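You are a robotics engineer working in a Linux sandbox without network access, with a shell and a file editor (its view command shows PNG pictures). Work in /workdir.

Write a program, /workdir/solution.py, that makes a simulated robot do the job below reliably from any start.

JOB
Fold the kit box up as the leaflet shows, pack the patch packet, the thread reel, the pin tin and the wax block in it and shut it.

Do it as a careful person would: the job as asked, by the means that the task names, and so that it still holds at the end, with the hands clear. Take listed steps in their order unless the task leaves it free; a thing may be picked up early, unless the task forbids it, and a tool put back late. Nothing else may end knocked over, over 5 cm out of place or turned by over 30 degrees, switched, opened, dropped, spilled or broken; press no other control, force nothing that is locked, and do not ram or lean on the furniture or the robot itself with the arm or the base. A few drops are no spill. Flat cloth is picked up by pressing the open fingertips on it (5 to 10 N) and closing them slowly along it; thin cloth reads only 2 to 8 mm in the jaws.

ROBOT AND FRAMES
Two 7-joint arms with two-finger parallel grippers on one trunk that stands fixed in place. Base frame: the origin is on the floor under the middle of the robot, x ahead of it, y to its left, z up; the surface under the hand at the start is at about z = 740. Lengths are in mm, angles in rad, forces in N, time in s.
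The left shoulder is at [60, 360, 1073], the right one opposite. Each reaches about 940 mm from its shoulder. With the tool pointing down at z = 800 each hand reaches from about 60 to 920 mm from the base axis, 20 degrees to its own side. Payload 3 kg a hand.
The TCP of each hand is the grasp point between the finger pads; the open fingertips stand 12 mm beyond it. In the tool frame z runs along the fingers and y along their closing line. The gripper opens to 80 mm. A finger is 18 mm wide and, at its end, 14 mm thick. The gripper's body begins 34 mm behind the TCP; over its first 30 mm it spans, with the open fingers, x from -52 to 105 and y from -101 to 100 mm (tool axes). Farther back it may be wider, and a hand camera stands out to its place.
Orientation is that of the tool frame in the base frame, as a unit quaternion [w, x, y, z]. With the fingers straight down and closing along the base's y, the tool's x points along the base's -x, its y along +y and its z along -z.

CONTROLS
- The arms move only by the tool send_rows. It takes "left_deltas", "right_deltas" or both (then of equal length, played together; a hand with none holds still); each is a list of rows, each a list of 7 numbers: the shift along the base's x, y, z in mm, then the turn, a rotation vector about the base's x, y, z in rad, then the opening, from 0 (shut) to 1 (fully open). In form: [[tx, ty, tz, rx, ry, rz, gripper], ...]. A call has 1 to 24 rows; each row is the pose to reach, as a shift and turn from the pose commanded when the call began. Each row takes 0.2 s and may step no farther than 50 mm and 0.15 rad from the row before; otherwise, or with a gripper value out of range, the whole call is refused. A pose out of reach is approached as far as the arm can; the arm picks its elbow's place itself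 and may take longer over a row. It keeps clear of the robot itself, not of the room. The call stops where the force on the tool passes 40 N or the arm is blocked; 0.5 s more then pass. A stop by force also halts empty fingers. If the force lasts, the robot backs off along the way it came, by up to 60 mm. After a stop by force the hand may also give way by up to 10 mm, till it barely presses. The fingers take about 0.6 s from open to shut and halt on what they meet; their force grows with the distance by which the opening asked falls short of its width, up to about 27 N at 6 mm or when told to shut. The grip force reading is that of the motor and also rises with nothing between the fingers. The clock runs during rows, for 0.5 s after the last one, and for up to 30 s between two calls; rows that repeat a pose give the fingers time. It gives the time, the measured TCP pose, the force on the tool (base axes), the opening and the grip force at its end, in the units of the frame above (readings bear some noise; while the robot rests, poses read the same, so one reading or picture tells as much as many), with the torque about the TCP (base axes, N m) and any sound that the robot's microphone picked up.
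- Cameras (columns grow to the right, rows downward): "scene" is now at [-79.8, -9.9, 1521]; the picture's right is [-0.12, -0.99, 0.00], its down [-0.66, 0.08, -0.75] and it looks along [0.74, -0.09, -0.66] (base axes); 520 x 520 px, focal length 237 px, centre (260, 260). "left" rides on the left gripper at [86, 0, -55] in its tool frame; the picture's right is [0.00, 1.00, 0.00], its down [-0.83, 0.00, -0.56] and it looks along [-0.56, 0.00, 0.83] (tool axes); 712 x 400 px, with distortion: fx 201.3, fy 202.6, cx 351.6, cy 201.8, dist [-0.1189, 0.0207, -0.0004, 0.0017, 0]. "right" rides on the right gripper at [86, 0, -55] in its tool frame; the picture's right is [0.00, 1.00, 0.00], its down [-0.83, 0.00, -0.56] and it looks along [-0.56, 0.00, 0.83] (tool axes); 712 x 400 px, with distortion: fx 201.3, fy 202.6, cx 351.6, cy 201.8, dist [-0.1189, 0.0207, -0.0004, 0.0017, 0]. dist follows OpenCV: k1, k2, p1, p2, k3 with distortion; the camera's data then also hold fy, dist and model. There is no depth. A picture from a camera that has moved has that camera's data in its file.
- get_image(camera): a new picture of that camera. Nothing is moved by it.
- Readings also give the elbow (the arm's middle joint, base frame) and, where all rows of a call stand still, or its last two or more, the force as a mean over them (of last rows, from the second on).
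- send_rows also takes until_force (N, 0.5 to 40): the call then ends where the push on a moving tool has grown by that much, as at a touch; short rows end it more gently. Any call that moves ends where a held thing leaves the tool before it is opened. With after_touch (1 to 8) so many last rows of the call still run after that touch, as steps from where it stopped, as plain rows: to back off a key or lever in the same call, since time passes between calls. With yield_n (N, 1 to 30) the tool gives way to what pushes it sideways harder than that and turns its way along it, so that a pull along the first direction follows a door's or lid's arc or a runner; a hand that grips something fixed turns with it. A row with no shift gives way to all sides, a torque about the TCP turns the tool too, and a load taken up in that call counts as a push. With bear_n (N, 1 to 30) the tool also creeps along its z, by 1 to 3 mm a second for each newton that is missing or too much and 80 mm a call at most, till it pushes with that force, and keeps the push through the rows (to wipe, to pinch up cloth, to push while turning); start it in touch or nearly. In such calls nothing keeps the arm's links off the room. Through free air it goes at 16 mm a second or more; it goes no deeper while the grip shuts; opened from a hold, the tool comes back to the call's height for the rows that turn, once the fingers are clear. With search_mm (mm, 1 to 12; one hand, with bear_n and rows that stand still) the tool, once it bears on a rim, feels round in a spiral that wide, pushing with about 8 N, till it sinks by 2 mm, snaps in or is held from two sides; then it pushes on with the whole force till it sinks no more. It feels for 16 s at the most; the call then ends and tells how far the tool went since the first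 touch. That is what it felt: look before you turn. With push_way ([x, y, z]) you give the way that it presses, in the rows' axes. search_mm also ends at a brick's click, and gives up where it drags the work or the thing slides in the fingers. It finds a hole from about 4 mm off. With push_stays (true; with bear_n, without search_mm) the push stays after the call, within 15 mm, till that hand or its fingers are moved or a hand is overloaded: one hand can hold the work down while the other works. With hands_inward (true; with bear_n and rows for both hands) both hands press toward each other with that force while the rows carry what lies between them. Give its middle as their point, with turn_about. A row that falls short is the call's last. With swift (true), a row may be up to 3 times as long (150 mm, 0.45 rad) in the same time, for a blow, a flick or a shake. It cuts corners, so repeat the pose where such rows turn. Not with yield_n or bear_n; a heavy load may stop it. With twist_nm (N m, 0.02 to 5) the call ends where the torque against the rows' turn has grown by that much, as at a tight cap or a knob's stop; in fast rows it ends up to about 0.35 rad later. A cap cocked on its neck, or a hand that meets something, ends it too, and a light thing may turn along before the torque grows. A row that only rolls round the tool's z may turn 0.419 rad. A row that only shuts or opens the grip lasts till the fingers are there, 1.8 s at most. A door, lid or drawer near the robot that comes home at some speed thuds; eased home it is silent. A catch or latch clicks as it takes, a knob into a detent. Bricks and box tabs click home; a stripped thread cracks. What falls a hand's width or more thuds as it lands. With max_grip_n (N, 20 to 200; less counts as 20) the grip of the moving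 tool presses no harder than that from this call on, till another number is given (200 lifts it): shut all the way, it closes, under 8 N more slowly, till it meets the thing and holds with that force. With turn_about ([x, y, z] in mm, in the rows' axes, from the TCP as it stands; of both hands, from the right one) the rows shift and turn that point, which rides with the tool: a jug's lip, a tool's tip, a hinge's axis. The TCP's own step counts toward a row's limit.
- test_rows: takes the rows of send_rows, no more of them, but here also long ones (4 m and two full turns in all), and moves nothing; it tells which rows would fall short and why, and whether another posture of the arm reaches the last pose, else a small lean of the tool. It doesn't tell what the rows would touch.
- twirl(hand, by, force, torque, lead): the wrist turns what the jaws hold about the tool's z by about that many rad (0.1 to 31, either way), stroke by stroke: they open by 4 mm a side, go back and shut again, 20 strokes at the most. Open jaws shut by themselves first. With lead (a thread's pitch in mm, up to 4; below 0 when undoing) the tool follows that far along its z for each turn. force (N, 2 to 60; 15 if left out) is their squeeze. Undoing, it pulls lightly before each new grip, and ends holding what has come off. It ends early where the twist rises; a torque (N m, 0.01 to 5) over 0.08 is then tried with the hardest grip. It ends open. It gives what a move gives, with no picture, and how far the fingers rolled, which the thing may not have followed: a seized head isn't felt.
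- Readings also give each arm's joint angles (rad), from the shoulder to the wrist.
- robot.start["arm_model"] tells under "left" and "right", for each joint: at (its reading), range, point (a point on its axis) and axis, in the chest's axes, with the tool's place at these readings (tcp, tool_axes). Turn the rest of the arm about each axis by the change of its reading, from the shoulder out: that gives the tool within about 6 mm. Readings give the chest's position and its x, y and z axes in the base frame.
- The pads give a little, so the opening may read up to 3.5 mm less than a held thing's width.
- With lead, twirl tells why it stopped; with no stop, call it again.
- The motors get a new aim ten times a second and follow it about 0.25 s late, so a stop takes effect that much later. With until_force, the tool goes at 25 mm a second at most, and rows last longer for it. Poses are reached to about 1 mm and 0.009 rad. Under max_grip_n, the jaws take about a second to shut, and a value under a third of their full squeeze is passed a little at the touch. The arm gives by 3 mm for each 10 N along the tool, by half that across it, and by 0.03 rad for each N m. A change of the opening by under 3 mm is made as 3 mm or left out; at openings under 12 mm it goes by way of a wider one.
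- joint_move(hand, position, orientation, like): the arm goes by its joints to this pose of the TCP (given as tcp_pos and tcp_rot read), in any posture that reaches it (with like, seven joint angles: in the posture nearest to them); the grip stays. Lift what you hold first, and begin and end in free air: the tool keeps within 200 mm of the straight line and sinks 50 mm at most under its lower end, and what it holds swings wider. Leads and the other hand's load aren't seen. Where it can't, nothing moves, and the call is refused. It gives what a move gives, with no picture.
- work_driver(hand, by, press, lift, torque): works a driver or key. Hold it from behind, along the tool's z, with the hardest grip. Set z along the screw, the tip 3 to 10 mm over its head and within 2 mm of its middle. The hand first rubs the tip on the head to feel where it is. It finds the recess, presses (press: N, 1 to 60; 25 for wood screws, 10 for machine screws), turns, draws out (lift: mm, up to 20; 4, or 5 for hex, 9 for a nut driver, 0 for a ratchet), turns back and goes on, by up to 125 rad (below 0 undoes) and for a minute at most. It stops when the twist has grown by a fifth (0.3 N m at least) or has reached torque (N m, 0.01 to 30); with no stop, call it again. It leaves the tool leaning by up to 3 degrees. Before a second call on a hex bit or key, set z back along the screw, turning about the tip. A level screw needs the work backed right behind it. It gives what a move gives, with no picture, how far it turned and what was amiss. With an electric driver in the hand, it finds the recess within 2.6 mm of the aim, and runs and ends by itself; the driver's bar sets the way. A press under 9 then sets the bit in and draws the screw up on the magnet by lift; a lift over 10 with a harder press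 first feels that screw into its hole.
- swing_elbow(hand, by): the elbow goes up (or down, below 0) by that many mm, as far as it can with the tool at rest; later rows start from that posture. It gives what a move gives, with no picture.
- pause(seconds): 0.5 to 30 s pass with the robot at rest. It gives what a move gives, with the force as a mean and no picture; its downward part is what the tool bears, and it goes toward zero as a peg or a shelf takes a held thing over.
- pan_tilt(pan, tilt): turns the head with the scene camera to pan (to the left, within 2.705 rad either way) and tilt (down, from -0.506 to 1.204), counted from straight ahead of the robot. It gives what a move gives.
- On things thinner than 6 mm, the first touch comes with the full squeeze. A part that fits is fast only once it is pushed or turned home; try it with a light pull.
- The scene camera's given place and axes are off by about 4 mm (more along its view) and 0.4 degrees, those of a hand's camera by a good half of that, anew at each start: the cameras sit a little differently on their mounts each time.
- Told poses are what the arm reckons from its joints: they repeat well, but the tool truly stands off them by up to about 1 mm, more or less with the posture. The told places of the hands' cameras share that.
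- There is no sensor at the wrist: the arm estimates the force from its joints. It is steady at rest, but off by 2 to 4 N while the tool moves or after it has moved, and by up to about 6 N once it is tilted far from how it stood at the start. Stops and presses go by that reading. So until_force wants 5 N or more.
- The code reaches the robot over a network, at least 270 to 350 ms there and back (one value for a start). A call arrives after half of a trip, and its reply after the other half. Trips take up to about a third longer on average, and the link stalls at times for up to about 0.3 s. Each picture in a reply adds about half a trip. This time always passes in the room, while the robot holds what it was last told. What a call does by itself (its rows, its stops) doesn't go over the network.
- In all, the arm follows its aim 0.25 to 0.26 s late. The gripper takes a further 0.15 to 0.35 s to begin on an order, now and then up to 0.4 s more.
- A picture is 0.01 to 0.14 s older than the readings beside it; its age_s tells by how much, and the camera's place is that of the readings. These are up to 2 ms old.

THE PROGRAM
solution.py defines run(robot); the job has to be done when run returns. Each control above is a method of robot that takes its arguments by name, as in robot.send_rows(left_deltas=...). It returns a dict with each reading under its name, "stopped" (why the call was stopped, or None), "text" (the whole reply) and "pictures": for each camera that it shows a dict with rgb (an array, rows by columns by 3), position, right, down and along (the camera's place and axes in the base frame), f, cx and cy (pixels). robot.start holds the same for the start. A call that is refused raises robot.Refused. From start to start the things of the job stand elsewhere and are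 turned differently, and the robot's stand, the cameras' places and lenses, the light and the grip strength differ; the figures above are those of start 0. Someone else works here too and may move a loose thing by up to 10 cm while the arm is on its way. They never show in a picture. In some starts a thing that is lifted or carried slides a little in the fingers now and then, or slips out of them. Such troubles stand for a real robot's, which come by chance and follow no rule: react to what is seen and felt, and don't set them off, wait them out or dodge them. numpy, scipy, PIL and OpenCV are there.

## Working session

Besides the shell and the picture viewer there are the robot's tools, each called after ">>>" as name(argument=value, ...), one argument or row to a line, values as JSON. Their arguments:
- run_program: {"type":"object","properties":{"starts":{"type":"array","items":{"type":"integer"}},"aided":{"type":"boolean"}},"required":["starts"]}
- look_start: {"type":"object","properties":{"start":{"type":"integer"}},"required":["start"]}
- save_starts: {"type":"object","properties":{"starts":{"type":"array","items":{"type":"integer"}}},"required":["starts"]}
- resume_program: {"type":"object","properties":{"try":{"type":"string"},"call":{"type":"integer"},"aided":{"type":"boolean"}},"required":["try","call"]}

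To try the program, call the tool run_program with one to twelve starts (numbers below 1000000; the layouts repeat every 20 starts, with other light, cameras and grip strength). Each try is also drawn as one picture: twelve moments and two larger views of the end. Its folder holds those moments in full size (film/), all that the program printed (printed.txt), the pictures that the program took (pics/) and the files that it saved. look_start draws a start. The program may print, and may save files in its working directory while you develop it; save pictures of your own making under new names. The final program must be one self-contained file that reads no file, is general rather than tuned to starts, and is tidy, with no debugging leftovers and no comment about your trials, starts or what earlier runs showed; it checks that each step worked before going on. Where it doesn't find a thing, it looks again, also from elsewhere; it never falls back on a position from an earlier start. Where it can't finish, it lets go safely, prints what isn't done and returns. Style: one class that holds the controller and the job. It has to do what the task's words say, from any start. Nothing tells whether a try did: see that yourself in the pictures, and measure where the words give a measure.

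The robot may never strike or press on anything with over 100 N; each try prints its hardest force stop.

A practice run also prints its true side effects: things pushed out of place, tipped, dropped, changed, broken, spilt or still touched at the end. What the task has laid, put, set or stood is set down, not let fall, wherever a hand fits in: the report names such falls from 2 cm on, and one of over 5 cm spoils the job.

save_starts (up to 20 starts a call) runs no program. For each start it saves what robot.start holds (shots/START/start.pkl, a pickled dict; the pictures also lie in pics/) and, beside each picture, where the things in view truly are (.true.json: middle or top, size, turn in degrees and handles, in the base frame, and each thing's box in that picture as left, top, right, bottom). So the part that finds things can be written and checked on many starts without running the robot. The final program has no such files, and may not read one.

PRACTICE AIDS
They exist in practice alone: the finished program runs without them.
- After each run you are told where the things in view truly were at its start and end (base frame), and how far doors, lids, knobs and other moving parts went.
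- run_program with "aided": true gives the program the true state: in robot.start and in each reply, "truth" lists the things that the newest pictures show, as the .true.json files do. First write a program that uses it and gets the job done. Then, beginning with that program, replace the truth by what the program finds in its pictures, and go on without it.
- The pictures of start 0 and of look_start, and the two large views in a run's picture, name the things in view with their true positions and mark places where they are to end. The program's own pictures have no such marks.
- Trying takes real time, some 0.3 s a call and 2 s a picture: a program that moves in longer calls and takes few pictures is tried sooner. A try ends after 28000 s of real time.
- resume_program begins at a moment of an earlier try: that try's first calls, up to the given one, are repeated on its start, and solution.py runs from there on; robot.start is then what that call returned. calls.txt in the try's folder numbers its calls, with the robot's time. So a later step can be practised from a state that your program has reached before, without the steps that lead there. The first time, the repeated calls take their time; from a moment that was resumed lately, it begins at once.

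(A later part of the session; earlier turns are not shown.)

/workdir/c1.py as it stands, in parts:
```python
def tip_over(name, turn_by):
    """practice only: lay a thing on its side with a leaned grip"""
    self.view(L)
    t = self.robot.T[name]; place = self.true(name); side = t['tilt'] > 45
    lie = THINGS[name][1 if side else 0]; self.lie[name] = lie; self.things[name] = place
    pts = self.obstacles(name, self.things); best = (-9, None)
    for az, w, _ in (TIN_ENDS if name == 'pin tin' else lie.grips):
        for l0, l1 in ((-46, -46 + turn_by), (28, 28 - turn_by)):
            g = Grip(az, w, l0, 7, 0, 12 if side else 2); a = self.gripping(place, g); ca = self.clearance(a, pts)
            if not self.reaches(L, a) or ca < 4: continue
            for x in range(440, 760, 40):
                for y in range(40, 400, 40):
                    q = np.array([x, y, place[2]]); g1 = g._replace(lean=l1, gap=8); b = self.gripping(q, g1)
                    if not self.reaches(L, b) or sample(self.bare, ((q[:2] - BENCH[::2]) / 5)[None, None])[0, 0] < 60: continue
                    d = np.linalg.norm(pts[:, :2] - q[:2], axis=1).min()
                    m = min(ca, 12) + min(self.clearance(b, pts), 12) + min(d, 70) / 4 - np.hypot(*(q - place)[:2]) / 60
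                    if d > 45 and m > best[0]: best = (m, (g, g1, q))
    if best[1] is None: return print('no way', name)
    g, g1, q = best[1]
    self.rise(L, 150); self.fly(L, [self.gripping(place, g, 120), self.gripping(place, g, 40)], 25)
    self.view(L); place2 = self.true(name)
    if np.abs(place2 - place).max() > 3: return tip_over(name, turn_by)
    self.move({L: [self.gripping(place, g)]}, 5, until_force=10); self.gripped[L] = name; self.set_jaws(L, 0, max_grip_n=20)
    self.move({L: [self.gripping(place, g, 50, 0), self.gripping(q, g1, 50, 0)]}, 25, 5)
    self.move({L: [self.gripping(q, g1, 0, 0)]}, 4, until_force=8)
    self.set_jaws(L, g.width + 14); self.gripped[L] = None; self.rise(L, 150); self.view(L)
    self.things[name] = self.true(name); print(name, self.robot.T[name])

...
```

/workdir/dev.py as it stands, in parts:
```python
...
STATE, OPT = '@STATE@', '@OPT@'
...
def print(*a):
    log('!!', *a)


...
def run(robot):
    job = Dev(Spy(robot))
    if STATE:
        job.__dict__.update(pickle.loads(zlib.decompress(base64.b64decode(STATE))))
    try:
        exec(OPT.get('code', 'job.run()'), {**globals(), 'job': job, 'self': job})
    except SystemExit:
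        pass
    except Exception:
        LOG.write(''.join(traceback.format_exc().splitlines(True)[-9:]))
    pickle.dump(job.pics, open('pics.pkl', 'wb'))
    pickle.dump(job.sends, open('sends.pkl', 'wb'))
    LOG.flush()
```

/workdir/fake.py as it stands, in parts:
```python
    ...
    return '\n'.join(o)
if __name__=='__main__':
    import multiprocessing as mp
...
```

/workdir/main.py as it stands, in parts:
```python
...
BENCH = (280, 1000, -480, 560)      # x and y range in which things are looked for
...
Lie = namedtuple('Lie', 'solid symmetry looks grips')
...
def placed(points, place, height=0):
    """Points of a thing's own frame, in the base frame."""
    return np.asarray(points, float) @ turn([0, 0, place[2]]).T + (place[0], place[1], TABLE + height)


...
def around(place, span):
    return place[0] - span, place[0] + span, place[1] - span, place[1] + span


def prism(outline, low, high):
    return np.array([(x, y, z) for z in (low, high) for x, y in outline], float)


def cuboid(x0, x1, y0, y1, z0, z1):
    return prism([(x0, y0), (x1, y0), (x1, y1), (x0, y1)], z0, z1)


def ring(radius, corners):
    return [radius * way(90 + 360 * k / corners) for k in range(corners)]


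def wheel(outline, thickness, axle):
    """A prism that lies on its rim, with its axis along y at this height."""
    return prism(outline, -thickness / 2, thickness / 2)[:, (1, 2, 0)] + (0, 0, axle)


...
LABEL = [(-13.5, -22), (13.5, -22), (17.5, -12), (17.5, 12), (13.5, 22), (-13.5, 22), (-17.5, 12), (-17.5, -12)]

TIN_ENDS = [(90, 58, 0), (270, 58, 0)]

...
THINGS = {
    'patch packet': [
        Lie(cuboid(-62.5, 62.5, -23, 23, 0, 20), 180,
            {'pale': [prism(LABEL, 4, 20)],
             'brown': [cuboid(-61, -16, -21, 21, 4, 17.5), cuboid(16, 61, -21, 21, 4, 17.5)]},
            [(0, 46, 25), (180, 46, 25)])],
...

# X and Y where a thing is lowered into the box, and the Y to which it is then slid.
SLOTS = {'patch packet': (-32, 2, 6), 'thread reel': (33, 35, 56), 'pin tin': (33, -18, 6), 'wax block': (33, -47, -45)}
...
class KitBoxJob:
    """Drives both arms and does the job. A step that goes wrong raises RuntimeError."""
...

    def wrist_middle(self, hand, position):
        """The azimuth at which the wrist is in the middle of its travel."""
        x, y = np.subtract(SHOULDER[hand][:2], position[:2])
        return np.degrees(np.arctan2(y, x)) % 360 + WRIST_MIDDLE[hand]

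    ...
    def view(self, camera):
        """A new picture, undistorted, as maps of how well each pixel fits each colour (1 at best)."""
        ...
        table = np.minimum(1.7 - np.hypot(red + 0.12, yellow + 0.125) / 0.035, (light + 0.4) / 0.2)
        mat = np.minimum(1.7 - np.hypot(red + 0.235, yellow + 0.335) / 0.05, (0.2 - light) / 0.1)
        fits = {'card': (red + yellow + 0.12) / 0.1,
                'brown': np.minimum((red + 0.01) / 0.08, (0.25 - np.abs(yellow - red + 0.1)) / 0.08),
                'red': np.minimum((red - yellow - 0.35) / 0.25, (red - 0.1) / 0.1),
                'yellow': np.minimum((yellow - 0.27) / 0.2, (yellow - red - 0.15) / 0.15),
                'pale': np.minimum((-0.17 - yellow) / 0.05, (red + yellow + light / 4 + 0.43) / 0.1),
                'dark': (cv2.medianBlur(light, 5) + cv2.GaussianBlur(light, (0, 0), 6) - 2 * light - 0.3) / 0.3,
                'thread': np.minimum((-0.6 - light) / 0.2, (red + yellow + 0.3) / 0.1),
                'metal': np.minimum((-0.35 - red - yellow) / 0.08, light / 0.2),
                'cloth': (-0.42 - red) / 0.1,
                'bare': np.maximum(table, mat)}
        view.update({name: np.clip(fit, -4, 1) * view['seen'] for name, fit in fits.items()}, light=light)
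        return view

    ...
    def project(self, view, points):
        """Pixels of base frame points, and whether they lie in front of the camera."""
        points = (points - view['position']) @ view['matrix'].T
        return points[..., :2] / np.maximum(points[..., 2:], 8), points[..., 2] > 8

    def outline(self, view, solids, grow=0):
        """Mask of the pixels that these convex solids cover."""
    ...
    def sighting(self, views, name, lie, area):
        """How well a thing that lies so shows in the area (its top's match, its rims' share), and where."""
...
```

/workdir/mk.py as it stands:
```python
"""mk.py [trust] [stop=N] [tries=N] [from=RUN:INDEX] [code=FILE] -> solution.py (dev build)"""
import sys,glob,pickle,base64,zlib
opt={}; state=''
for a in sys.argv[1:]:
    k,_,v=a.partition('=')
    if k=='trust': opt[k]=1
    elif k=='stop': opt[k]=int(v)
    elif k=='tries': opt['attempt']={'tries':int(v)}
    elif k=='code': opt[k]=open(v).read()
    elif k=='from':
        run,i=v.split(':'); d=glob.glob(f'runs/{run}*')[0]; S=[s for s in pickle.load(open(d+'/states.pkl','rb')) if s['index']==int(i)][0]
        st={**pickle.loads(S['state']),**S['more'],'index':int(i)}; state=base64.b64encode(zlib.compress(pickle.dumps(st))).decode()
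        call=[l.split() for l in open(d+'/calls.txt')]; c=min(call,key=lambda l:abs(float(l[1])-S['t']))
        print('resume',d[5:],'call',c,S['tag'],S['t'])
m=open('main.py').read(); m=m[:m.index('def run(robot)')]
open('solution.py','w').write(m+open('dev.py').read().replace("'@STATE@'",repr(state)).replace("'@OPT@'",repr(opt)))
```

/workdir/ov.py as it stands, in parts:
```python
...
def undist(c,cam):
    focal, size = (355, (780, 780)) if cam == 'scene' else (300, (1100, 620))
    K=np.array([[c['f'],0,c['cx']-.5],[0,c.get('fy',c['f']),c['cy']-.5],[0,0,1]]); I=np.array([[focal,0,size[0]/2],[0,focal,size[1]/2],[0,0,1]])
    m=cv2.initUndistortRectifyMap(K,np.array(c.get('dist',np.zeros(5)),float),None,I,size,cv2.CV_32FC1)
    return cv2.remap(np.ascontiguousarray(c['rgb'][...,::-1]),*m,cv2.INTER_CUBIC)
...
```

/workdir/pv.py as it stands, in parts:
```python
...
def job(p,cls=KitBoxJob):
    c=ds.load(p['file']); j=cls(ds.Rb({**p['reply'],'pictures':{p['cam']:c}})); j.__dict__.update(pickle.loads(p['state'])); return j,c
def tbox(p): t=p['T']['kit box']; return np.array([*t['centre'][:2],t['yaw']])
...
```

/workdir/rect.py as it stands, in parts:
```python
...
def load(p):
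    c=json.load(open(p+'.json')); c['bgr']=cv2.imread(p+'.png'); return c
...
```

```bash
cd /workdir && cat runs/065_start6/log.txt | cut -c1-200
```

```text
    ~~~~^^^^^^^^^^^^^^^^^^^^^^^^^^^^^^^^^^^^^^^^^^^^^^^^^^^^^^^^^^^^^^^^^^^^^^
  File "<string>", line 41, in <module>
  File "solution.py", line 1609, in attempt
    s.states.append(dict(tag=s.tag, t=s.robot.t, index=s.index, state=s.state(), more=dict(bare=s.bare, clutter=s.clutter)))
                                                                      ~~~~~~~^^
  File "solution.py", line 1559, in state
    return pickle.dumps({k: v for k, v in s.__dict__.items() if k not in ('robot', 'reply', 'bare', 'clutter')})
           ~~~~~~~~~~~~^^^^^^^^^^^^^^^^^^^^^^^^^^^^^^^^^^^^^^^^^^^^^^^^^^^^^^^^^^^^^^^^^^^^^^^^^^^^^^^^^^^^^^^^^
_pickle.PicklingError: Can't pickle <class '<run_path>.Lie'>: import of module '<run_path>' failed
```

```bash
cd /workdir && python3 - <<'P'
s=open('dev.py').read()
s=s.replace("""        return pickle.dumps({k: v for k, v in s.__dict__.items() if k not in ('robot', 'reply', 'bare', 'clutter')})""",
"""        return pickle.dumps({**{k: v for k, v in s.__dict__.items() if k not in ('robot', 'reply', 'bare', 'clutter', 'lie')},
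                             'lies': {n: [l is s.lie[n] for l in THINGS[n]].index(True) for n in THINGS}})""")
s=s.replace("""base64.b64decode(STATE))))
""","""base64.b64decode(STATE))))
        job.lie.update({n: THINGS[n][k] for n, k in job.__dict__.get('lies', {}).items()})
""")
open('dev.py','w').write(s)
s=open('pv.py').read()
s=s.replace("j.__dict__.update(pickle.loads(p['state'])); return j,c","j.__dict__.update(pickle.loads(p['state'])); j.lie.update({n:THINGS[n][k] for n,k in j.__dict__.get('lies',{}).items()}); return j,c")
open('pv.py','w').write(s)
P
python3 mk.py code=c1.py; rm -rf runs/065_*
```

```text
(no output)
```

>>> run_program(
  starts=[10],
  aided=true,
)

```text
start 10: the program ran to its end; ended at 259 s after 132 calls; force stops 0; side effects: none; picture: runs/066_start10/film.png
truly, at the start (base frame, mm): kit box middle [600.0, -53.0, 741.0], turned 161.0 degrees; patch packet middle [672.0, 293.0, 750.0], turned 21.0 degrees; kit box inside top [599.0, -55.0, 743.0], turned 161.0 degrees; thread reel middle [442.0, 164.0, 754.0], turned -60.0 degrees; pin tin middle [540.0, 354.0, 749.0], turned -16.0 degrees; wax block middle [595.0, 202.0, 749.0], turned -26.0 degrees; kit box left back ear middle [671.0, -191.0, 741.0], turned to 0.0 degrees (shut 90.0, open 0.0); kit box back wall middle [565.0, -155.0, 741.0], turned to -0.0 degrees (shut 90.0, open 0.0); kit box left lid wing middle [627.0, -287.0, 741.0], turned to 0.0 degrees (shut 90.0, open 0.0); kit box left side middle [706.0, -90.0, 741.0], turned to 0.0 degrees (shut 90.0, open 0.0); kit box lid middle [532.0, -251.0, 741.0], turned to 0.0 degrees (shut 90.0, open 0.0); kit box right front ear middle [529.0, 85.0, 741.0], turned to -0.0 degrees (shut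 90.0, open 0.0); kit box right back ear middle [459.0, -118.0, 741.0], turned to 0.0 degrees (shut 90.0, open 0.0); box leaflet middle [894.0, -45.0, 873.0], turned -88.0 degrees; kit box right lid wing middle [435.0, -221.0, 741.0], turned to 0.0 degrees (shut 90.0, open 0.0); kit box left front ear middle [741.0, 12.0, 741.0], turned to -0.0 degrees (shut 90.0, open 0.0)
truly, at the end (base frame, mm): 
truly, parts that move: kit box left back ear turns from 90 (shut) to 0 (open) degrees: 0 at the start, 0 to 0 on the way, 0 at the end; kit box back wall turns from 90 (shut) to 0 (open) degrees: -0 at the start, -0 to -0 on the way, -0 at the end; kit box left lid wing turns from 90 (shut) to 0 (open) degrees: 0 at the start, 0 to 0 on the way, 0 at the end; kit box left side turns from 90 (shut) to 0 (open) degrees: 0 at the start, 0 to 0 on the way, 0 at the end; kit box lid turns from 90 (shut) to 0 (open) degrees: 0 at the start, 0 to 0 on the way, 0 at the end; kit box right front ear turns from 90 (shut) to 0 (open) degrees: -0 at the start, -0 to -0 on the way, -0 at the end; kit box right back ear turns from 90 (shut) to 0 (open) degrees: 0 at the start, 0 to 0 on the way, 0 at the end; kit box right lid wing turns from 90 (shut) to 0 (open) degrees: 0 at the start, 0 to 0 on the way, 0 at the end
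```

```bash
cd /workdir && ls runs | tail -2; ./G $(ls runs | tail -1) | cut -c1-420
```

```text
064_start8
066_start10

#0 t=0 find_box ; [600 -53 161]
#1 t=4 calibrate left ; mount [-4 1.3 1.7 0.2 0.2 0 ] [-0.4 0.9 0.2] 0.98
#2 t=26 tip_over pin tin 79 ; 47.9 tip_over:25<<module>:43 stopped in row 13 (left hand): the force on the tool changed
!! pin tin {'name': 'pin tin', 'centre': [521.0, 319.0, 758.0], 'size': [58.0, 36.0, 19.0], 'yaw': -16.0, 'tilt': 88, 'foot_top_z': [740.0, 776.0]} ; [600 -53 161]
#3 t=51 tip_over wax block 79 ; 74.2 tip_over:25<<module>:43 stopped in row 13 (left hand): the force on the tool changed
!! wax block {'name': 'wax block', 'centre': [517.0, 199.0, 762.0], 'size': [36.0, 42.0, 18.0], 'yaw': -67.0, 'tilt': 79, 'foot_top_z': [735.0, 789.0]} ; [599.6 -52.1 161.2]
#4 t=77 tip_over thread reel 79 ; 100.8 tip_over:25<<module>:43 stopped in row 13 (left hand): the force on the tool changed
!! thread reel {'name': 'thread reel', 'centre': [442.0, 164.0, 754.0], 'size': [40.0, 40.0, 28.0], 'yaw': -60.0, 'tilt': 0, 'foot_top_z': [740.0, 768.0]} ; [599.6 -52.1 161.2]
#5 t=104 shoot ('pin tin', 'wax block', 'thread reel') ; [599.6 -52.1 161.2]
#6 t=192 tip_over pin tin 66 ; 217.2 tip_over:25<<module>:45 stopped in row 13 (left hand): the force on the tool changed
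!! pin tin {'name': 'pin tin', 'centre': [521.0, 319.0, 758.0], 'size': [58.0, 36.0, 19.0], 'yaw': -16.0, 'tilt': 88, 'foot_top_z': [740.0, 776.0]} ; [599.6 -52.1 161.2]
#7 t=220 shoot ('pin tin',) ; [599.6 -52.1 161.2]
```

```bash
cd /workdir && cat > cr2.py <<'P'
"""cr2.py run name... : crops of all pictures where the thing is tipped"""
import sys,pv,ov,numpy as np,cv2
from main import *
ims=[]; P=pv.load(sys.argv[1])
for name in sys.argv[2:]:
  for i,p in enumerate(P):
    if name in p['seen'] and p['T'][name]['tilt']>30 and p['tag'] in('far','near '+name):
        j,c=pv.job(p); v=j.view(p['cam']); im=ov.undist(c,p['cam'])
        t=np.array(p['T'][name]['centre']); u=j.project(v,t)[0]; h=int(50*300/((t-v['position'])@v['told'][1][2]))
        if not(0<u[0]<1100 and 0<u[1]<620): continue
        im=cv2.getRectSubPix(im,(2*h,2*h),tuple(map(float,u))); im=cv2.resize(im,(130,130),interpolation=cv2.INTER_CUBIC); cv2.putText(im,f"{i} t{p['T'][name]['tilt']}",(3,12),0,.4,(0,0,255),1); ims.append(im)
while len(ims)%10: ims.append(ims[0]*0)
cv2.imwrite('v/a.png',np.vstack([np.hstack(ims[i:i+10]) for i in range(0,len(ims),10)]))
P
python3 cr2.py 066 'pin tin' 'wax block' 'thread reel'
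```

```text
Traceback (most recent call last):
  File "/workdir/cr2.py", line 13, in <module>
    cv2.imwrite('v/a.png',np.vstack([np.hstack(ims[i:i+10]) for i in range(0,len(ims),10)]))
                          ~~~~~~~~~^^^^^^^^^^^^^^^^^^^^^^^^^^^^^^^^^^^^^^^^^^^^^^^^^^^^^^^^
ValueError: need at least one array to concatenate
```

View /workdir/v/a.png

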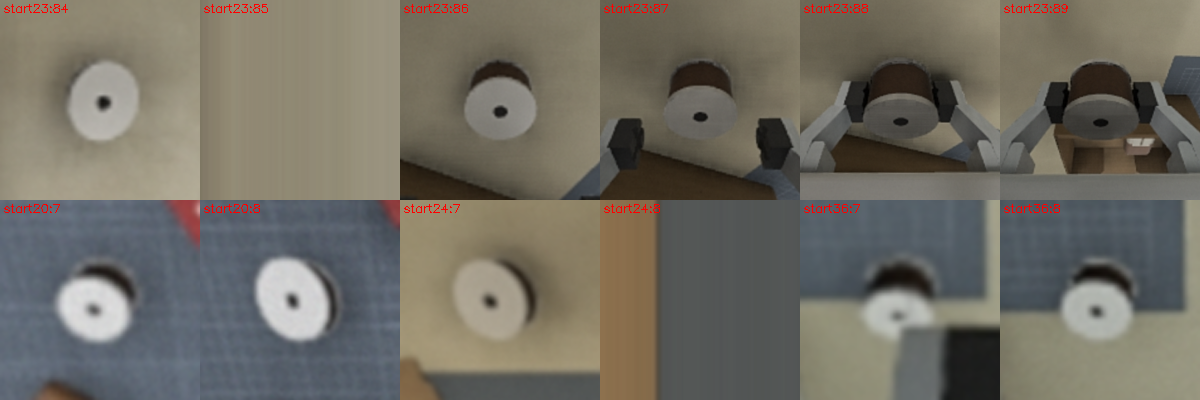

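```bash
cd /workdir && python3 -c "
import pv
P=pv.load('066')
for i,p in enumerate(P):
    if i%4==0: print(i,p['tag'],len(p['seen']),[(n[:3],p['T'][n]['tilt'],p['T'][n]['centre']) for n in ('pin tin','wax block','thread reel')])
"; ls runs/066_start10/pics | head -12; ls runs/066_start10/pics | wc -l
```

```text
0 find_box  16 [('pin', 0, [540.0, 354.0, 749.0]), ('wax', 0, [595.0, 202.0, 749.0]), ('thr', 0, [442.0, 164.0, 754.0])]
4 calibrate left 16 [('pin', 0, [540.0, 354.0, 749.0]), ('wax', 0, [595.0, 202.0, 749.0]), ('thr', 0, [442.0, 164.0, 754.0])]
8 tip_over pin tin 79 16 [('pin', 88, [521.0, 319.0, 758.0]), ('wax', 0, [595.0, 202.0, 749.0]), ('thr', 0, [442.0, 164.0, 754.0])]
12 tip_over thread reel 79 0 [('pin', 88, [521.0, 319.0, 758.0]), ('wax', 79, [517.0, 199.0, 762.0]), ('thr', 0, [442.0, 164.0, 754.0])]
16 far 0 [('pin', 88, [521.0, 319.0, 758.0]), ('wax', 79, [517.0, 199.0, 762.0]), ('thr', 0, [442.0, 164.0, 754.0])]
20 near pin tin 0 [('pin', 88, [521.0, 319.0, 758.0]), ('wax', 79, [517.0, 199.0, 762.0]), ('thr', 0, [442.0, 164.0, 754.0])]
24 near wax block 0 [('pin', 88, [521.0, 319.0, 758.0]), ('wax', 79, [517.0, 199.0, 762.0]), ('thr', 0, [442.0, 164.0, 754.0])]
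28 near wax block 0 [('pin', 88, [521.0, 319.0, 758.0]), ('wax', 79, [517.0, 199.0, 762.0]), ('thr', 0, [442.0, 164.0, 754.0])]
32 near thread reel 0 [('pin', 88, [521.0, 319.0, 758.0]), ('wax', 79, [517.0, 199.0, 762.0]), ('thr', 0, [442.0, 164.0, 754.0])]
36 tip_over pin tin 66 0 [('pin', 88, [521.0, 319.0, 758.0]), ('wax', 79, [517.0, 199.0, 762.0]), ('thr', 0, [442.0, 164.0, 754.0])]
40 far 0 [('pin', 88, [521.0, 319.0, 758.0]), ('wax', 79, [517.0, 199.0, 762.0]), ('thr', 0, [442.0, 164.0, 754.0])]
44 near pin tin 0 [('pin', 88, [521.0, 319.0, 758.0]), ('wax', 79, [517.0, 199.0, 762.0]), ('thr', 0, [442.0, 164.0, 754.0])]
000_left.json
000_left.png
000_right.json
000_right.png
000_scene.json
000_scene.png
003_scene.json
003_scene.png
005_left.json
005_left.png
008_left.json
008_left.png
102
```

```bash
cd /workdir && python3 pv.py 066 13,14,18,22,24,30,37,38,42 3 .5
```

```text
(no output)
```

View /workdir/v/a.png

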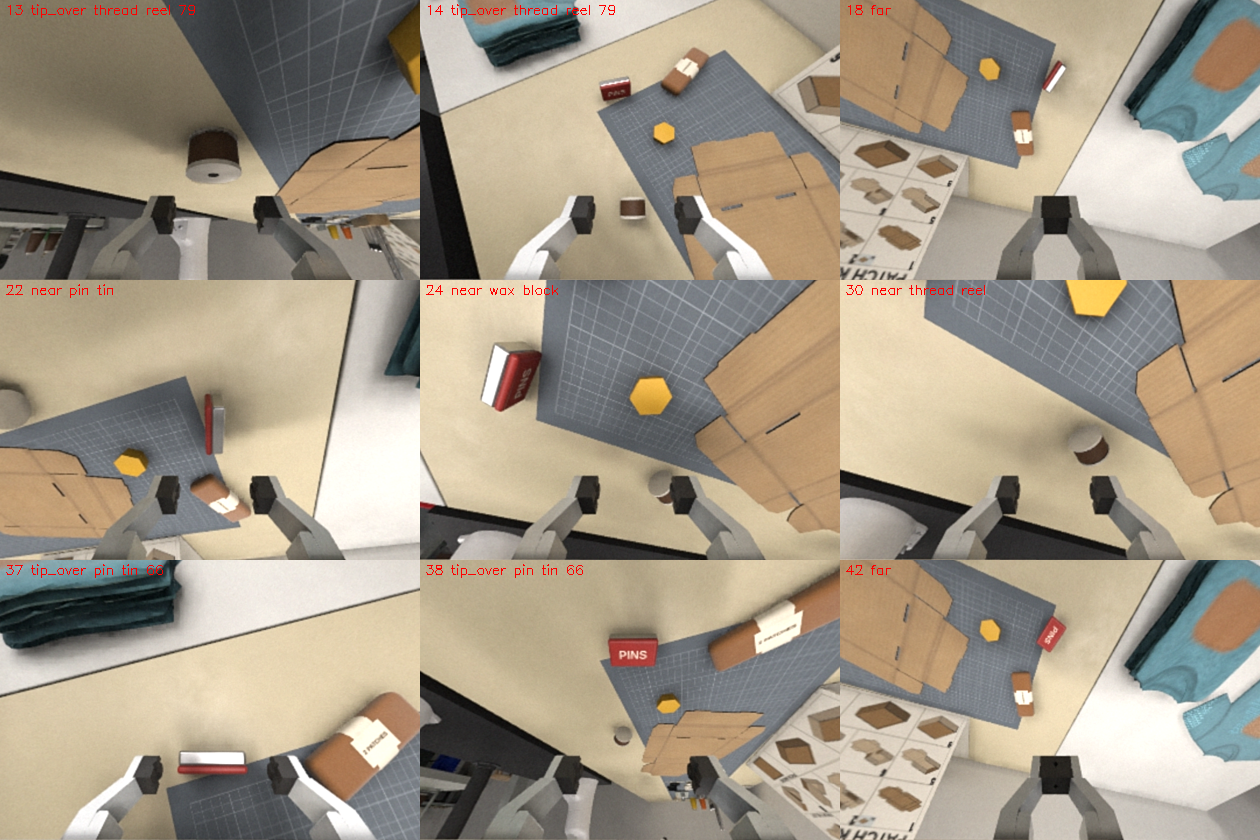

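```bash
cd /workdir && python3 - <<'P'
s=open('main.py').read()
def rep(a,b,n=1):
    global s
    assert s.count(a)==n,(a,s.count(a))
    s=s.replace(a,b)
a=s.index("TIN_ENDS = "); b=s.index("# X and Y where a thing is lowered")
s=s[:a].rstrip('\n')+'''
PACKET = Lie(cuboid(-62.5, 62.5, -23, 23, 0, 20), 180,
             {'pale': [prism(LABEL, 4, 20)],
              'brown': [cuboid(-61, -16, -21, 21, 4, 17.5), cuboid(16, 61, -21, 21, 4, 17.5)]},
             [(0, 46, 25), (180, 46, 25)])
REEL = Lie(prism(ring(20, 18), 0, 28), 20,
           {'pale': [prism(ring(20, 18), 26.5, 28)], 'dark': [prism(ring(2, 4), 27, 28)]},
           [(azimuth, 40, 0) for azimuth in range(0, 360, 20)])
TIN = Lie(cuboid(-29, 29, -18, 18, 0, 19), 180, {'red': [cuboid(-29, 29, -18, 18, 14, 19)]},
          [(0, 36, 17), (180, 36, 17), (90, 58, 0), (270, 58, 0)])
WAX = Lie(prism(ring(20.8, 6), 0, 18), 60, {'yellow': [prism(ring(19.5, 6), 1, 18)]},
          [(azimuth, 36, 0) for azimuth in range(30, 360, 60)])

# How each thing lies, and how it may come to lie if it slips from the fingers: upside down or on its side.
THINGS = {
    'patch packet': [PACKET],
    'thread reel': [
        REEL, REEL._replace(looks={'pale': REEL.looks['pale']}),
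        Lie(wheel(ring(20, 18), 28, 20), 180, {'thread': [wheel(ring(18, 12), 24, 20)]}, [(0, 28, 0), (180, 28, 0)])],
    'pin tin': [
        TIN, TIN._replace(looks={'metal': [cuboid(-28, 28, -17, 17, 17, 19)]}),
        Lie(cuboid(-29, 29, -9.5, 9.5, 0, 36), 360,
            {'red': [cuboid(-29, 29, 4, 9.5, 0, 36)], 'metal': [cuboid(-27, 27, -9.5, 4, 33, 35)]},
            [(0, 19, 17), (180, 19, 17), *TIN.grips[2:]])],
    'wax block': [
        WAX,
        Lie(wheel(ring(20.8, 6), 18, 18), 180, {'yellow': [wheel(ring(19.5, 6), 17, 18)]}, [(0, 18, 0), (180, 18, 0)])],
}

'''+s[b:]
open('main.py','w').write(s)
P
sed -i 's/THINGS\[name\]\[1 if side else 0\]/THINGS[name][-1 if side else 0]/' c1.py
cat > tl.py <<'P'
"""tl.py run name i,j,.. : all lies in single pictures"""
import sys,pv,numpy as np
from main import *
np.set_printoptions(precision=0,suppress=True)
P=pv.load(sys.argv[1]); name=sys.argv[2]
for i in map(int,sys.argv[3].split(',')):
    p=P[i]; j,c=pv.job(p); v=j.view(p['cam'])
    area=BENCH if v['position'][2]>1050 else around(j.aim[L],190)
    print(i,'far ' if area is BENCH else 'near',' | '.join('%.2f %.2f %s'%j.sighting([v],name,l,area) for l in THINGS[name]).replace('. ',' ').replace('.]',']'))
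P
python3 tl.py 066 'pin tin' 15,16,17,18,19,20,21,22,23; echo; python3 tl.py 066 'thread reel' 15,16,17,18,19,30,31,32,33,34,35; echo; python3 tl.py 064_start24 'pin tin' 109,110,113,114,115; echo;  python3 tl.py 064_start23 'pin tin' 101,102,103; echo; python3 tl.py 064_start20 'pin tin' 115,116,117,118
```

```text
15 far  0.50 0.48 [522 315 184] | 0.55 0.44 [480 458   2] | 0.53 0.95 [520 320 165]
16 far  0.36 0.25 [518 316 132] | 0.46 0.44 [517 459  -6] | 0.52 0.89 [519 320 162]
17 far  0.37 0.88 [517 316 167] | 0.39 0.50 [624 449   1] | 0.22 0.25 [591 421   0]
18 far  0.24 0.00 [865 399 108] | 0.53 0.38 [476 465   2] | 0.64 1.00 [521 320 163]
19 far  0.24 0.00 [ 523 -189   -0] | 0.25 0.00 [ 520 -189    0] | 0.22 0.50 [ 771 -448  102]
20 near 0.29 0.00 [441 407 167] | 0.51 0.50 [494 455   2] | 0.51 0.86 [520 321 162]
21 near 0.31 0.19 [456 283  -1] | 0.48 0.67 [499 448  -2] | 0.28 0.79 [521 321 163]
22 near 0.30 0.06 [634 359 190] | 0.52 0.45 [471 459   1] | 0.32 0.95 [520 321 164]
23 near 0.30 0.10 [557 254 115] | 0.43 0.75 [477 453   0] | 0.25 0.87 [520 321 164]

15 far  0.41 0.47 [520 313  12] | 0.42 0.33 [485 451  -0] | 0.36 0.65 [438 114 139]
16 far  0.33 0.42 [524 312  13] | 0.35 0.40 [510 450  -2] | 0.27 0.00 [928 189   0]
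17 far  0.25 0.27 [538 310  13] | 0.36 0.24 [624 438  -1] | 0.25 0.56 [440 110  52]
18 far  0.43 0.25 [510 317   3] | 0.40 0.47 [976 198  12] | 0.25 0.14 [843 380 124]
19 far  0.21 0.28 [432 119   0] | 0.36 0.39 [979 193  12] | 0.37 0.61 [440 117 148]
30 near 0.16 0.26 [420  79  -1] | 0.38 0.61 [448 132   0] | 0.56 0.50 [438 115 161]
31 near 0.26 0.65 [449 130   2] | 0.29 0.00 [387 184   1] | 0.34 0.42 [444 125  84]
32 near 0.20 0.25 [538 311  11] | 0.30 0.00 [537 130   0] | 0.59 0.58 [438 117 158]
33 near 0.17 0.36 [437 126  -2] | 0.28 0.06 [496 156  -2] | 0.35 0.33 [423 118 123]
34 near 0.15 0.44 [468 258   1] | 0.30 0.44 [469 261  -0] | 0.69 0.58 [437 116 152]
35 near 0.17 0.20 [485 158  12] | 0.28 0.19 [499 148  -0] | 0.67 0.50 [430 120 169]

109 far  0.24 0.06 [789 129 108] | 0.70 0.80 [420 164  77] | 0.22 0.12 [320 369  60]
110 far  0.23 0.06 [965 246  36] | 0.50 0.40 [514 362  -2] | 0.19 0.08 [573 559 -20]
113 far  0.25 0.00 [ 520 -198    0] | 0.25 0.06 [ 515 -199   22] | 0.18 0.00 [ 500 -189   82]
114 far  0.23 0.19 [801 115 192] | 0.76 0.85 [420 165  78] | 0.24 0.25 [321 399  98]
115 far  0.24 0.06 [790 127  83] | 0.74 0.84 [419 165  76] | 0.20 0.16 [323 364  64]

101 far  0.73 1.00 [757  81  82] | 0.58 0.40 [527 363   2] | 0.23 0.05 [508 556 -18]
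102 far  0.64 0.56 [758  82  69] | 0.54 0.37 [537 364   1] | 0.34 0.95 [763  82  82]
103 near 0.39 0.06 [815 -34  58] | 0.37 0.06 [816 -33 106] | 0.51 0.85 [764  83  83]

115 far  0.23 0.06 [959 107 165] | 0.38 0.32 [550 316  -0] | 0.52 0.83 [613 214  45]
116 far  0.16 0.00 [505 348  72] | 0.35 0.40 [537 307  -0] | 0.46 0.67 [613 212  45]
117 far  0.40 0.53 [603 224  45] | 0.42 0.33 [432 323 180] | 0.37 0.98 [613 214  44]
118 near 0.30 0.00 [581 103  48] | 0.36 0.42 [646 319  -0] | 0.22 0.06 [582 130  23]
```

```bash
cd /workdir && cat > st.py <<'P'
import sys,pv,numpy as np,cv2
from main import *
import main,re,inspect,textwrap
np.set_printoptions(precision=2,suppress=True,linewidth=200)
src=textwrap.dedent(inspect.getsource(KitBoxJob.view)).replace('light=light)','light=light,R=red,Y=yellow)'); ns={}; exec(src,main.__dict__,ns); KitBoxJob.view=ns['view']
def stat(run,idx,solid,place):
    P=pv.load(run)
    for i in idx:
        p=P[i]; j,c=pv.job(p); v=j.view(p['cam']); m=j.outline(v,[placed(solid,place)])&v['seen']>0
        if m.sum()<8: continue
        o=(j.outline(v,[placed(cuboid(-50,50,-45,45,0,0),place)])&(1-j.outline(v,[placed(cuboid(-31,31,-20,20,0,38),place)]))&v['seen'])>0
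        f=lambda m:np.median(np.dstack([v['R'],v['Y'],v['light']])[m],0)
        mat=(np.hypot(v['R']+.235,v['Y']+.335)<.06)&(j.outline(v,[placed(cuboid(450,800,-100,250,0,0),(0,0,0))])&v['seen']>0)
        print(run,i,f(m),'ring',f(o),'mat light',np.percentile(v['light'][mat],(10,50,90)) if mat.sum()>50 else '')
if __name__=='__main__':
    side=cuboid(-22,22,-7,1,34,34); top=cuboid(-22,22,-12,12,19,19)
    stat('066',(15,16,18,20,21,22,23),side,(520,321,163)); stat('064_start23',(101,102,103),side,(763,82,82)); stat('064_start20',(115,116,117,118),side,(613,214,45))
    stat('064_start24',(109,113,114,115),top,(419,165,78))
    stat('066',(15,19,30,31,32,33,34,35),cuboid(-8,8,-8,8,30,34),(438,116,155))
P
python3 st.py
```

```text
066 15 [-0.17 -0.27  0.49] ring [-0.18 -0.24  0.1 ] mat light [-0.08  0.02  0.07]
066 16 [-0.19 -0.28  0.66] ring [-0.23 -0.32 -0.25] mat light [-0.34 -0.26 -0.1 ]
066 18 [-0.18 -0.28  0.7 ] ring [-0.14 -0.14  0.24] mat light [-0.25 -0.16 -0.05]
066 20 [-0.18 -0.28  0.11] ring [-0.14 -0.14  0.18] mat light [-0.24 -0.14 -0.05]
066 21 [-0.19 -0.28 -0.21] ring [-0.14 -0.14  0.01] mat light 
066 22 [-0.18 -0.25 -0.09] ring [-0.13 -0.11  0.11] mat light [-0.28 -0.15 -0.  ]
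066 23 [-0.17 -0.25 -0.15] ring [-0.13 -0.11  0.05] mat light [-0.37 -0.18 -0.04]
064_start23 101 [-0.11 -0.27  0.18] ring [-0.24 -0.33 -0.02] mat light [-0.07 -0.01  0.05]
064_start23 102 [-0.16 -0.26  0.14] ring [-0.25 -0.33 -0.11] mat light [-0.33 -0.19 -0.08]
064_start23 103 [-0.18 -0.27  0.26] ring [-0.24 -0.33 -0.3 ] mat light [-0.37 -0.22 -0.12]
064_start20 115 [-0.16 -0.26  0.22] ring [-0.12 -0.12  0.11] mat light [-0.51 -0.36 -0.27]
064_start20 116 [-0.16 -0.25  0.11] ring [-0.12 -0.12  0.24] mat light [-0.38 -0.23 -0.19]
064_start20 117 [-0.15 -0.24  0.06] ring [-0.12 -0.12  0.18] mat light [-0.37 -0.23 -0.19]
064_start20 118 [-0.17 -0.26 -0.38] ring [-0.11 -0.09 -0.1 ] mat light [-0.42 -0.28 -0.21]
064_start24 109 [-0.18 -0.28  0.22] ring [-0.12 -0.11 -0.02] mat light [-0.25 -0.19 -0.13]
064_start24 113 [-0.18 -0.26 -0.27] ring [-0.11 -0.1   0.09] mat light [-0.29 -0.1  -0.03]
064_start24 114 [-0.18 -0.28  0.29] ring [-0.12 -0.11  0.1 ] mat light [-0.14 -0.07 -0.02]
064_start24 115 [-0.18 -0.28  0.26] ring [-0.12 -0.11  0.01] mat light [-0.23 -0.15 -0.11]
066 15 [ 0.06 -0.09 -0.57] ring [-0.13 -0.12  0.27] mat light [-0.08  0.02  0.07]
066 19 [ 0.07 -0.07 -0.6 ] ring [-0.13 -0.1   0.27] mat light [-0.19 -0.08 -0.  ]
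066 30 [ 0.07 -0.05 -0.83] ring [-0.13 -0.1   0.09] mat light [-0.14 -0.02  0.08]
066 32 [ 0.06 -0.08 -0.73] ring [-0.13 -0.11  0.27] mat light [-0.15  0.02  0.09]
066 33 [ 0.02 -0.13 -0.74] ring [-0.12 -0.1   0.18] mat light [-0.18  0.04  0.12]
066 34 [ 0.06 -0.09 -0.97] ring [-0.13 -0.12  0.09] mat light [-0.35 -0.13 -0.05]
066 35 [ 0.06 -0.09 -1.  ] ring [-0.13 -0.11  0.09] mat light [-0.4  -0.16 -0.04]
```

```bash
cd /workdir && python3 - <<'P'
s=open('main.py').read()
def rep(a,b,n=1):
    global s
    assert s.count(a)==n,(a,s.count(a))
    s=s.replace(a,b)
rep("""                'thread': np.minimum((-0.6 - light) / 0.2, (red + yellow + 0.3) / 0.1),
                'metal': np.minimum((-0.35 - red - yellow) / 0.08, light / 0.2),
""","""                'thread': np.min([(-0.3 - light) / 0.2, (red + 0.05) / 0.07, (red - yellow - 0.05) / 0.06], axis=0),
                'metal': np.minimum((-0.34 - red - yellow) / 0.07, (red + yellow + light / 8 + 0.53) / 0.05),
""")
open('main.py','w').write(s)
P
cat > TL <<'P'
python3 tl.py 066 'pin tin' 15,16,17,18,19,20,21,22,23; echo; python3 tl.py 066 'thread reel' 15,16,17,18,19,30,31,32,33,34,35; echo; python3 tl.py 064_start24 'pin tin' 109,110,113,114,115; echo;  python3 tl.py 064_start23 'pin tin' 101,102,103; echo; python3 tl.py 064_start20 'pin tin' 115,116,117,118
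P
sh TL
```

```text
15 far  0.50 0.48 [522 315 184] | 0.55 0.42 [480 458   2] | 0.54 0.98 [520 320 165]
16 far  0.36 0.25 [518 316 132] | 0.51 0.39 [517 457  -1] | 0.52 0.93 [519 320 162]
17 far  0.37 0.88 [517 316 167] | 0.39 0.47 [621 449   0] | 0.22 0.78 [519 320 166]
18 far  0.24 0.00 [865 399 108] | 0.60 0.42 [483 464   3] | 0.63 0.99 [521 320 163]
19 far  0.24 0.00 [ 523 -189   -0] | 0.25 0.00 [ 520 -189    0] | 0.23 0.50 [ 769 -439  101]
20 near 0.29 0.00 [441 407 167] | 0.56 0.46 [495 455   0] | 0.63 0.91 [521 321 162]
21 near 0.31 0.19 [456 283  -1] | 0.56 0.59 [497 448  -3] | 0.61 0.92 [522 321 163]
22 near 0.30 0.06 [634 359 190] | 0.66 0.40 [472 458   1] | 0.64 0.96 [519 321 164]
23 near 0.30 0.10 [557 254 115] | 0.53 0.61 [478 453   0] | 0.61 0.90 [519 321 164]

15 far  0.41 0.47 [520 313  12] | 0.42 0.33 [485 451  -0] | 0.54 0.74 [440 114 147]
16 far  0.33 0.42 [524 312  13] | 0.35 0.40 [510 450  -2] | 0.26 0.00 [928 189  -0]
17 far  0.25 0.27 [538 310  13] | 0.36 0.24 [624 438  -1] | 0.21 0.50 [441 111  50]
18 far  0.43 0.25 [510 317   3] | 0.40 0.47 [976 198  12] | 0.25 0.14 [843 380 124]
19 far  0.21 0.28 [432 119   0] | 0.36 0.39 [979 193  12] | 0.52 0.55 [441 116 135]
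30 near 0.16 0.26 [420  79  -1] | 0.38 0.61 [448 132   0] | 0.52 0.50 [438 115 163]
31 near 0.26 0.65 [449 130   2] | 0.29 0.00 [387 184   1] | 0.33 0.26 [449 121  50]
32 near 0.20 0.25 [538 311  11] | 0.30 0.00 [537 130   0] | 0.60 0.61 [439 117 158]
33 near 0.17 0.36 [437 126  -2] | 0.28 0.06 [496 156  -2] | 0.36 0.12 [427 118 118]
34 near 0.15 0.44 [468 258   1] | 0.30 0.44 [469 261  -0] | 0.57 0.58 [439 114 151]
35 near 0.17 0.20 [485 158  12] | 0.28 0.19 [499 148  -0] | 0.60 0.53 [439 116 159]

109 far  0.24 0.06 [789 129 108] | 0.83 1.00 [419 164  78] | 0.22 0.09 [588 557  23]
110 far  0.23 0.06 [965 246  36] | 0.56 0.40 [514 364  -9] | 0.22 0.09 [574 553  -4]
113 far  0.25 0.00 [ 520 -198    0] | 0.77 0.96 [421 165  77] | 0.18 0.00 [ 500 -189   82]
114 far  0.23 0.19 [801 115 192] | 0.83 1.00 [419 164  77] | 0.25 0.34 [321 405  98]
115 far  0.24 0.06 [790 127  83] | 0.83 1.00 [419 164  78] | 0.22 0.08 [588 557  23]

101 far  0.73 1.00 [757  81  82] | 0.59 0.44 [528 363   2] | 0.31 0.35 [719  89 275]
102 far  0.64 0.56 [758  82  69] | 0.61 0.27 [512 365   9] | 0.52 0.98 [763  82  82]
103 near 0.39 0.06 [815 -34  58] | 0.38 0.06 [816 -33  63] | 0.68 0.86 [764  82  83]

115 far  0.23 0.06 [959 107 165] | 0.53 0.39 [511 315  -1] | 0.61 0.95 [613 214  45]
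116 far  0.16 0.00 [505 348  72] | 0.40 0.42 [536 305  -0] | 0.52 0.60 [612 212  46]
117 far  0.40 0.53 [603 224  45] | 0.62 0.30 [478 325 -10] | 0.44 0.89 [613 214  44]
118 near 0.30 0.00 [581 103  48] | 0.66 0.27 [442 319   0] | 0.59 0.80 [614 215  44]
```

```bash
cd /workdir && cat > t3.py <<'P'
import sys,pv,numpy as np,cv2,ov
from main import *
np.set_printoptions(precision=0,suppress=True)
P=pv.load('066'); name='thread reel'; base=THINGS[name][2]
lies=[base._replace(looks=l) for l in ({'reel':[wheel(ring(20,12),28,20)]},{'reel':[wheel(ring(20,12),28,20)],'thread':[wheel(ring(18,12),23,20)]},{'reel':[wheel(ring(20,12),28,20)],'thread':[wheel(ring(18,36),22,20)]})]
ims=[]
for i in (14,15,17,19,30,31,32,33,34,35):
    p=P[i]; j,c=pv.job(p); v=j.view(p['cam']); v['reel']=cv2.morphologyEx(np.maximum(v['thread'],v['metal']),cv2.MORPH_CLOSE,np.ones((5,5),np.uint8))
    area=BENCH if v['position'][2]>1050 else around(j.aim[L],190)
    print(i,'far ' if area is BENCH else 'near',' | '.join('%.2f %.2f %s'%j.sighting([v],name,l,area) for l in lies).replace('. ',' ').replace('.]',']'))
    t=np.array([439,115,760.]); u=j.project(v,t)[0]; h=int(45*300/((t-v['position'])@v['told'][1][2]))
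    f=lambda im:cv2.resize(cv2.getRectSubPix(im,(2*h,2*h),tuple(map(float,u))),(120,120))
    g=lambda k:cv2.cvtColor((np.clip(v[k],-1,1)*127+128).astype(np.uint8),cv2.COLOR_GRAY2BGR)
    ims.append(np.vstack([f(ov.undist(c,p['cam'])),f(g('reel')),f(g('thread'))]))
cv2.imwrite('v/a.png',np.hstack(ims))
P
python3 t3.py
```

```text
14 near 0.54 0.69 [439 115 152] | 0.53 0.80 [439 116 151] | 0.53 0.69 [439 115 152]
15 far  0.56 0.72 [442 113 155] | 0.52 0.78 [441 114 150] | 0.53 0.72 [440 114 152]
17 far  0.39 0.00 [608 417   1] | 0.19 0.50 [440 119  86] | 0.19 0.56 [440 121  84]
19 far  0.57 0.79 [439 114  71] | 0.53 0.66 [439 115 153] | 0.53 0.78 [438 115 154]
30 near 0.54 0.60 [441 117  70] | 0.48 0.62 [439 115 150] | 0.48 0.70 [440 117 150]
31 near 0.30 0.33 [443 118  69] | 0.30 0.18 [447 124  68] | 0.30 0.16 [444 119  48]
32 near 0.56 0.47 [441 119 142] | 0.55 0.53 [439 116 154] | 0.56 0.57 [440 116 151]
33 near 0.32 0.14 [435 122 174] | 0.32 0.09 [433 130 149] | 0.32 0.06 [434 125 166]
34 near 0.59 0.62 [440 116 155] | 0.56 0.57 [440 116 158] | 0.57 0.69 [440 116 156]
35 near 0.60 0.43 [440 117 161] | 0.57 0.45 [439 117 165] | 0.58 0.64 [440 115 148]
```

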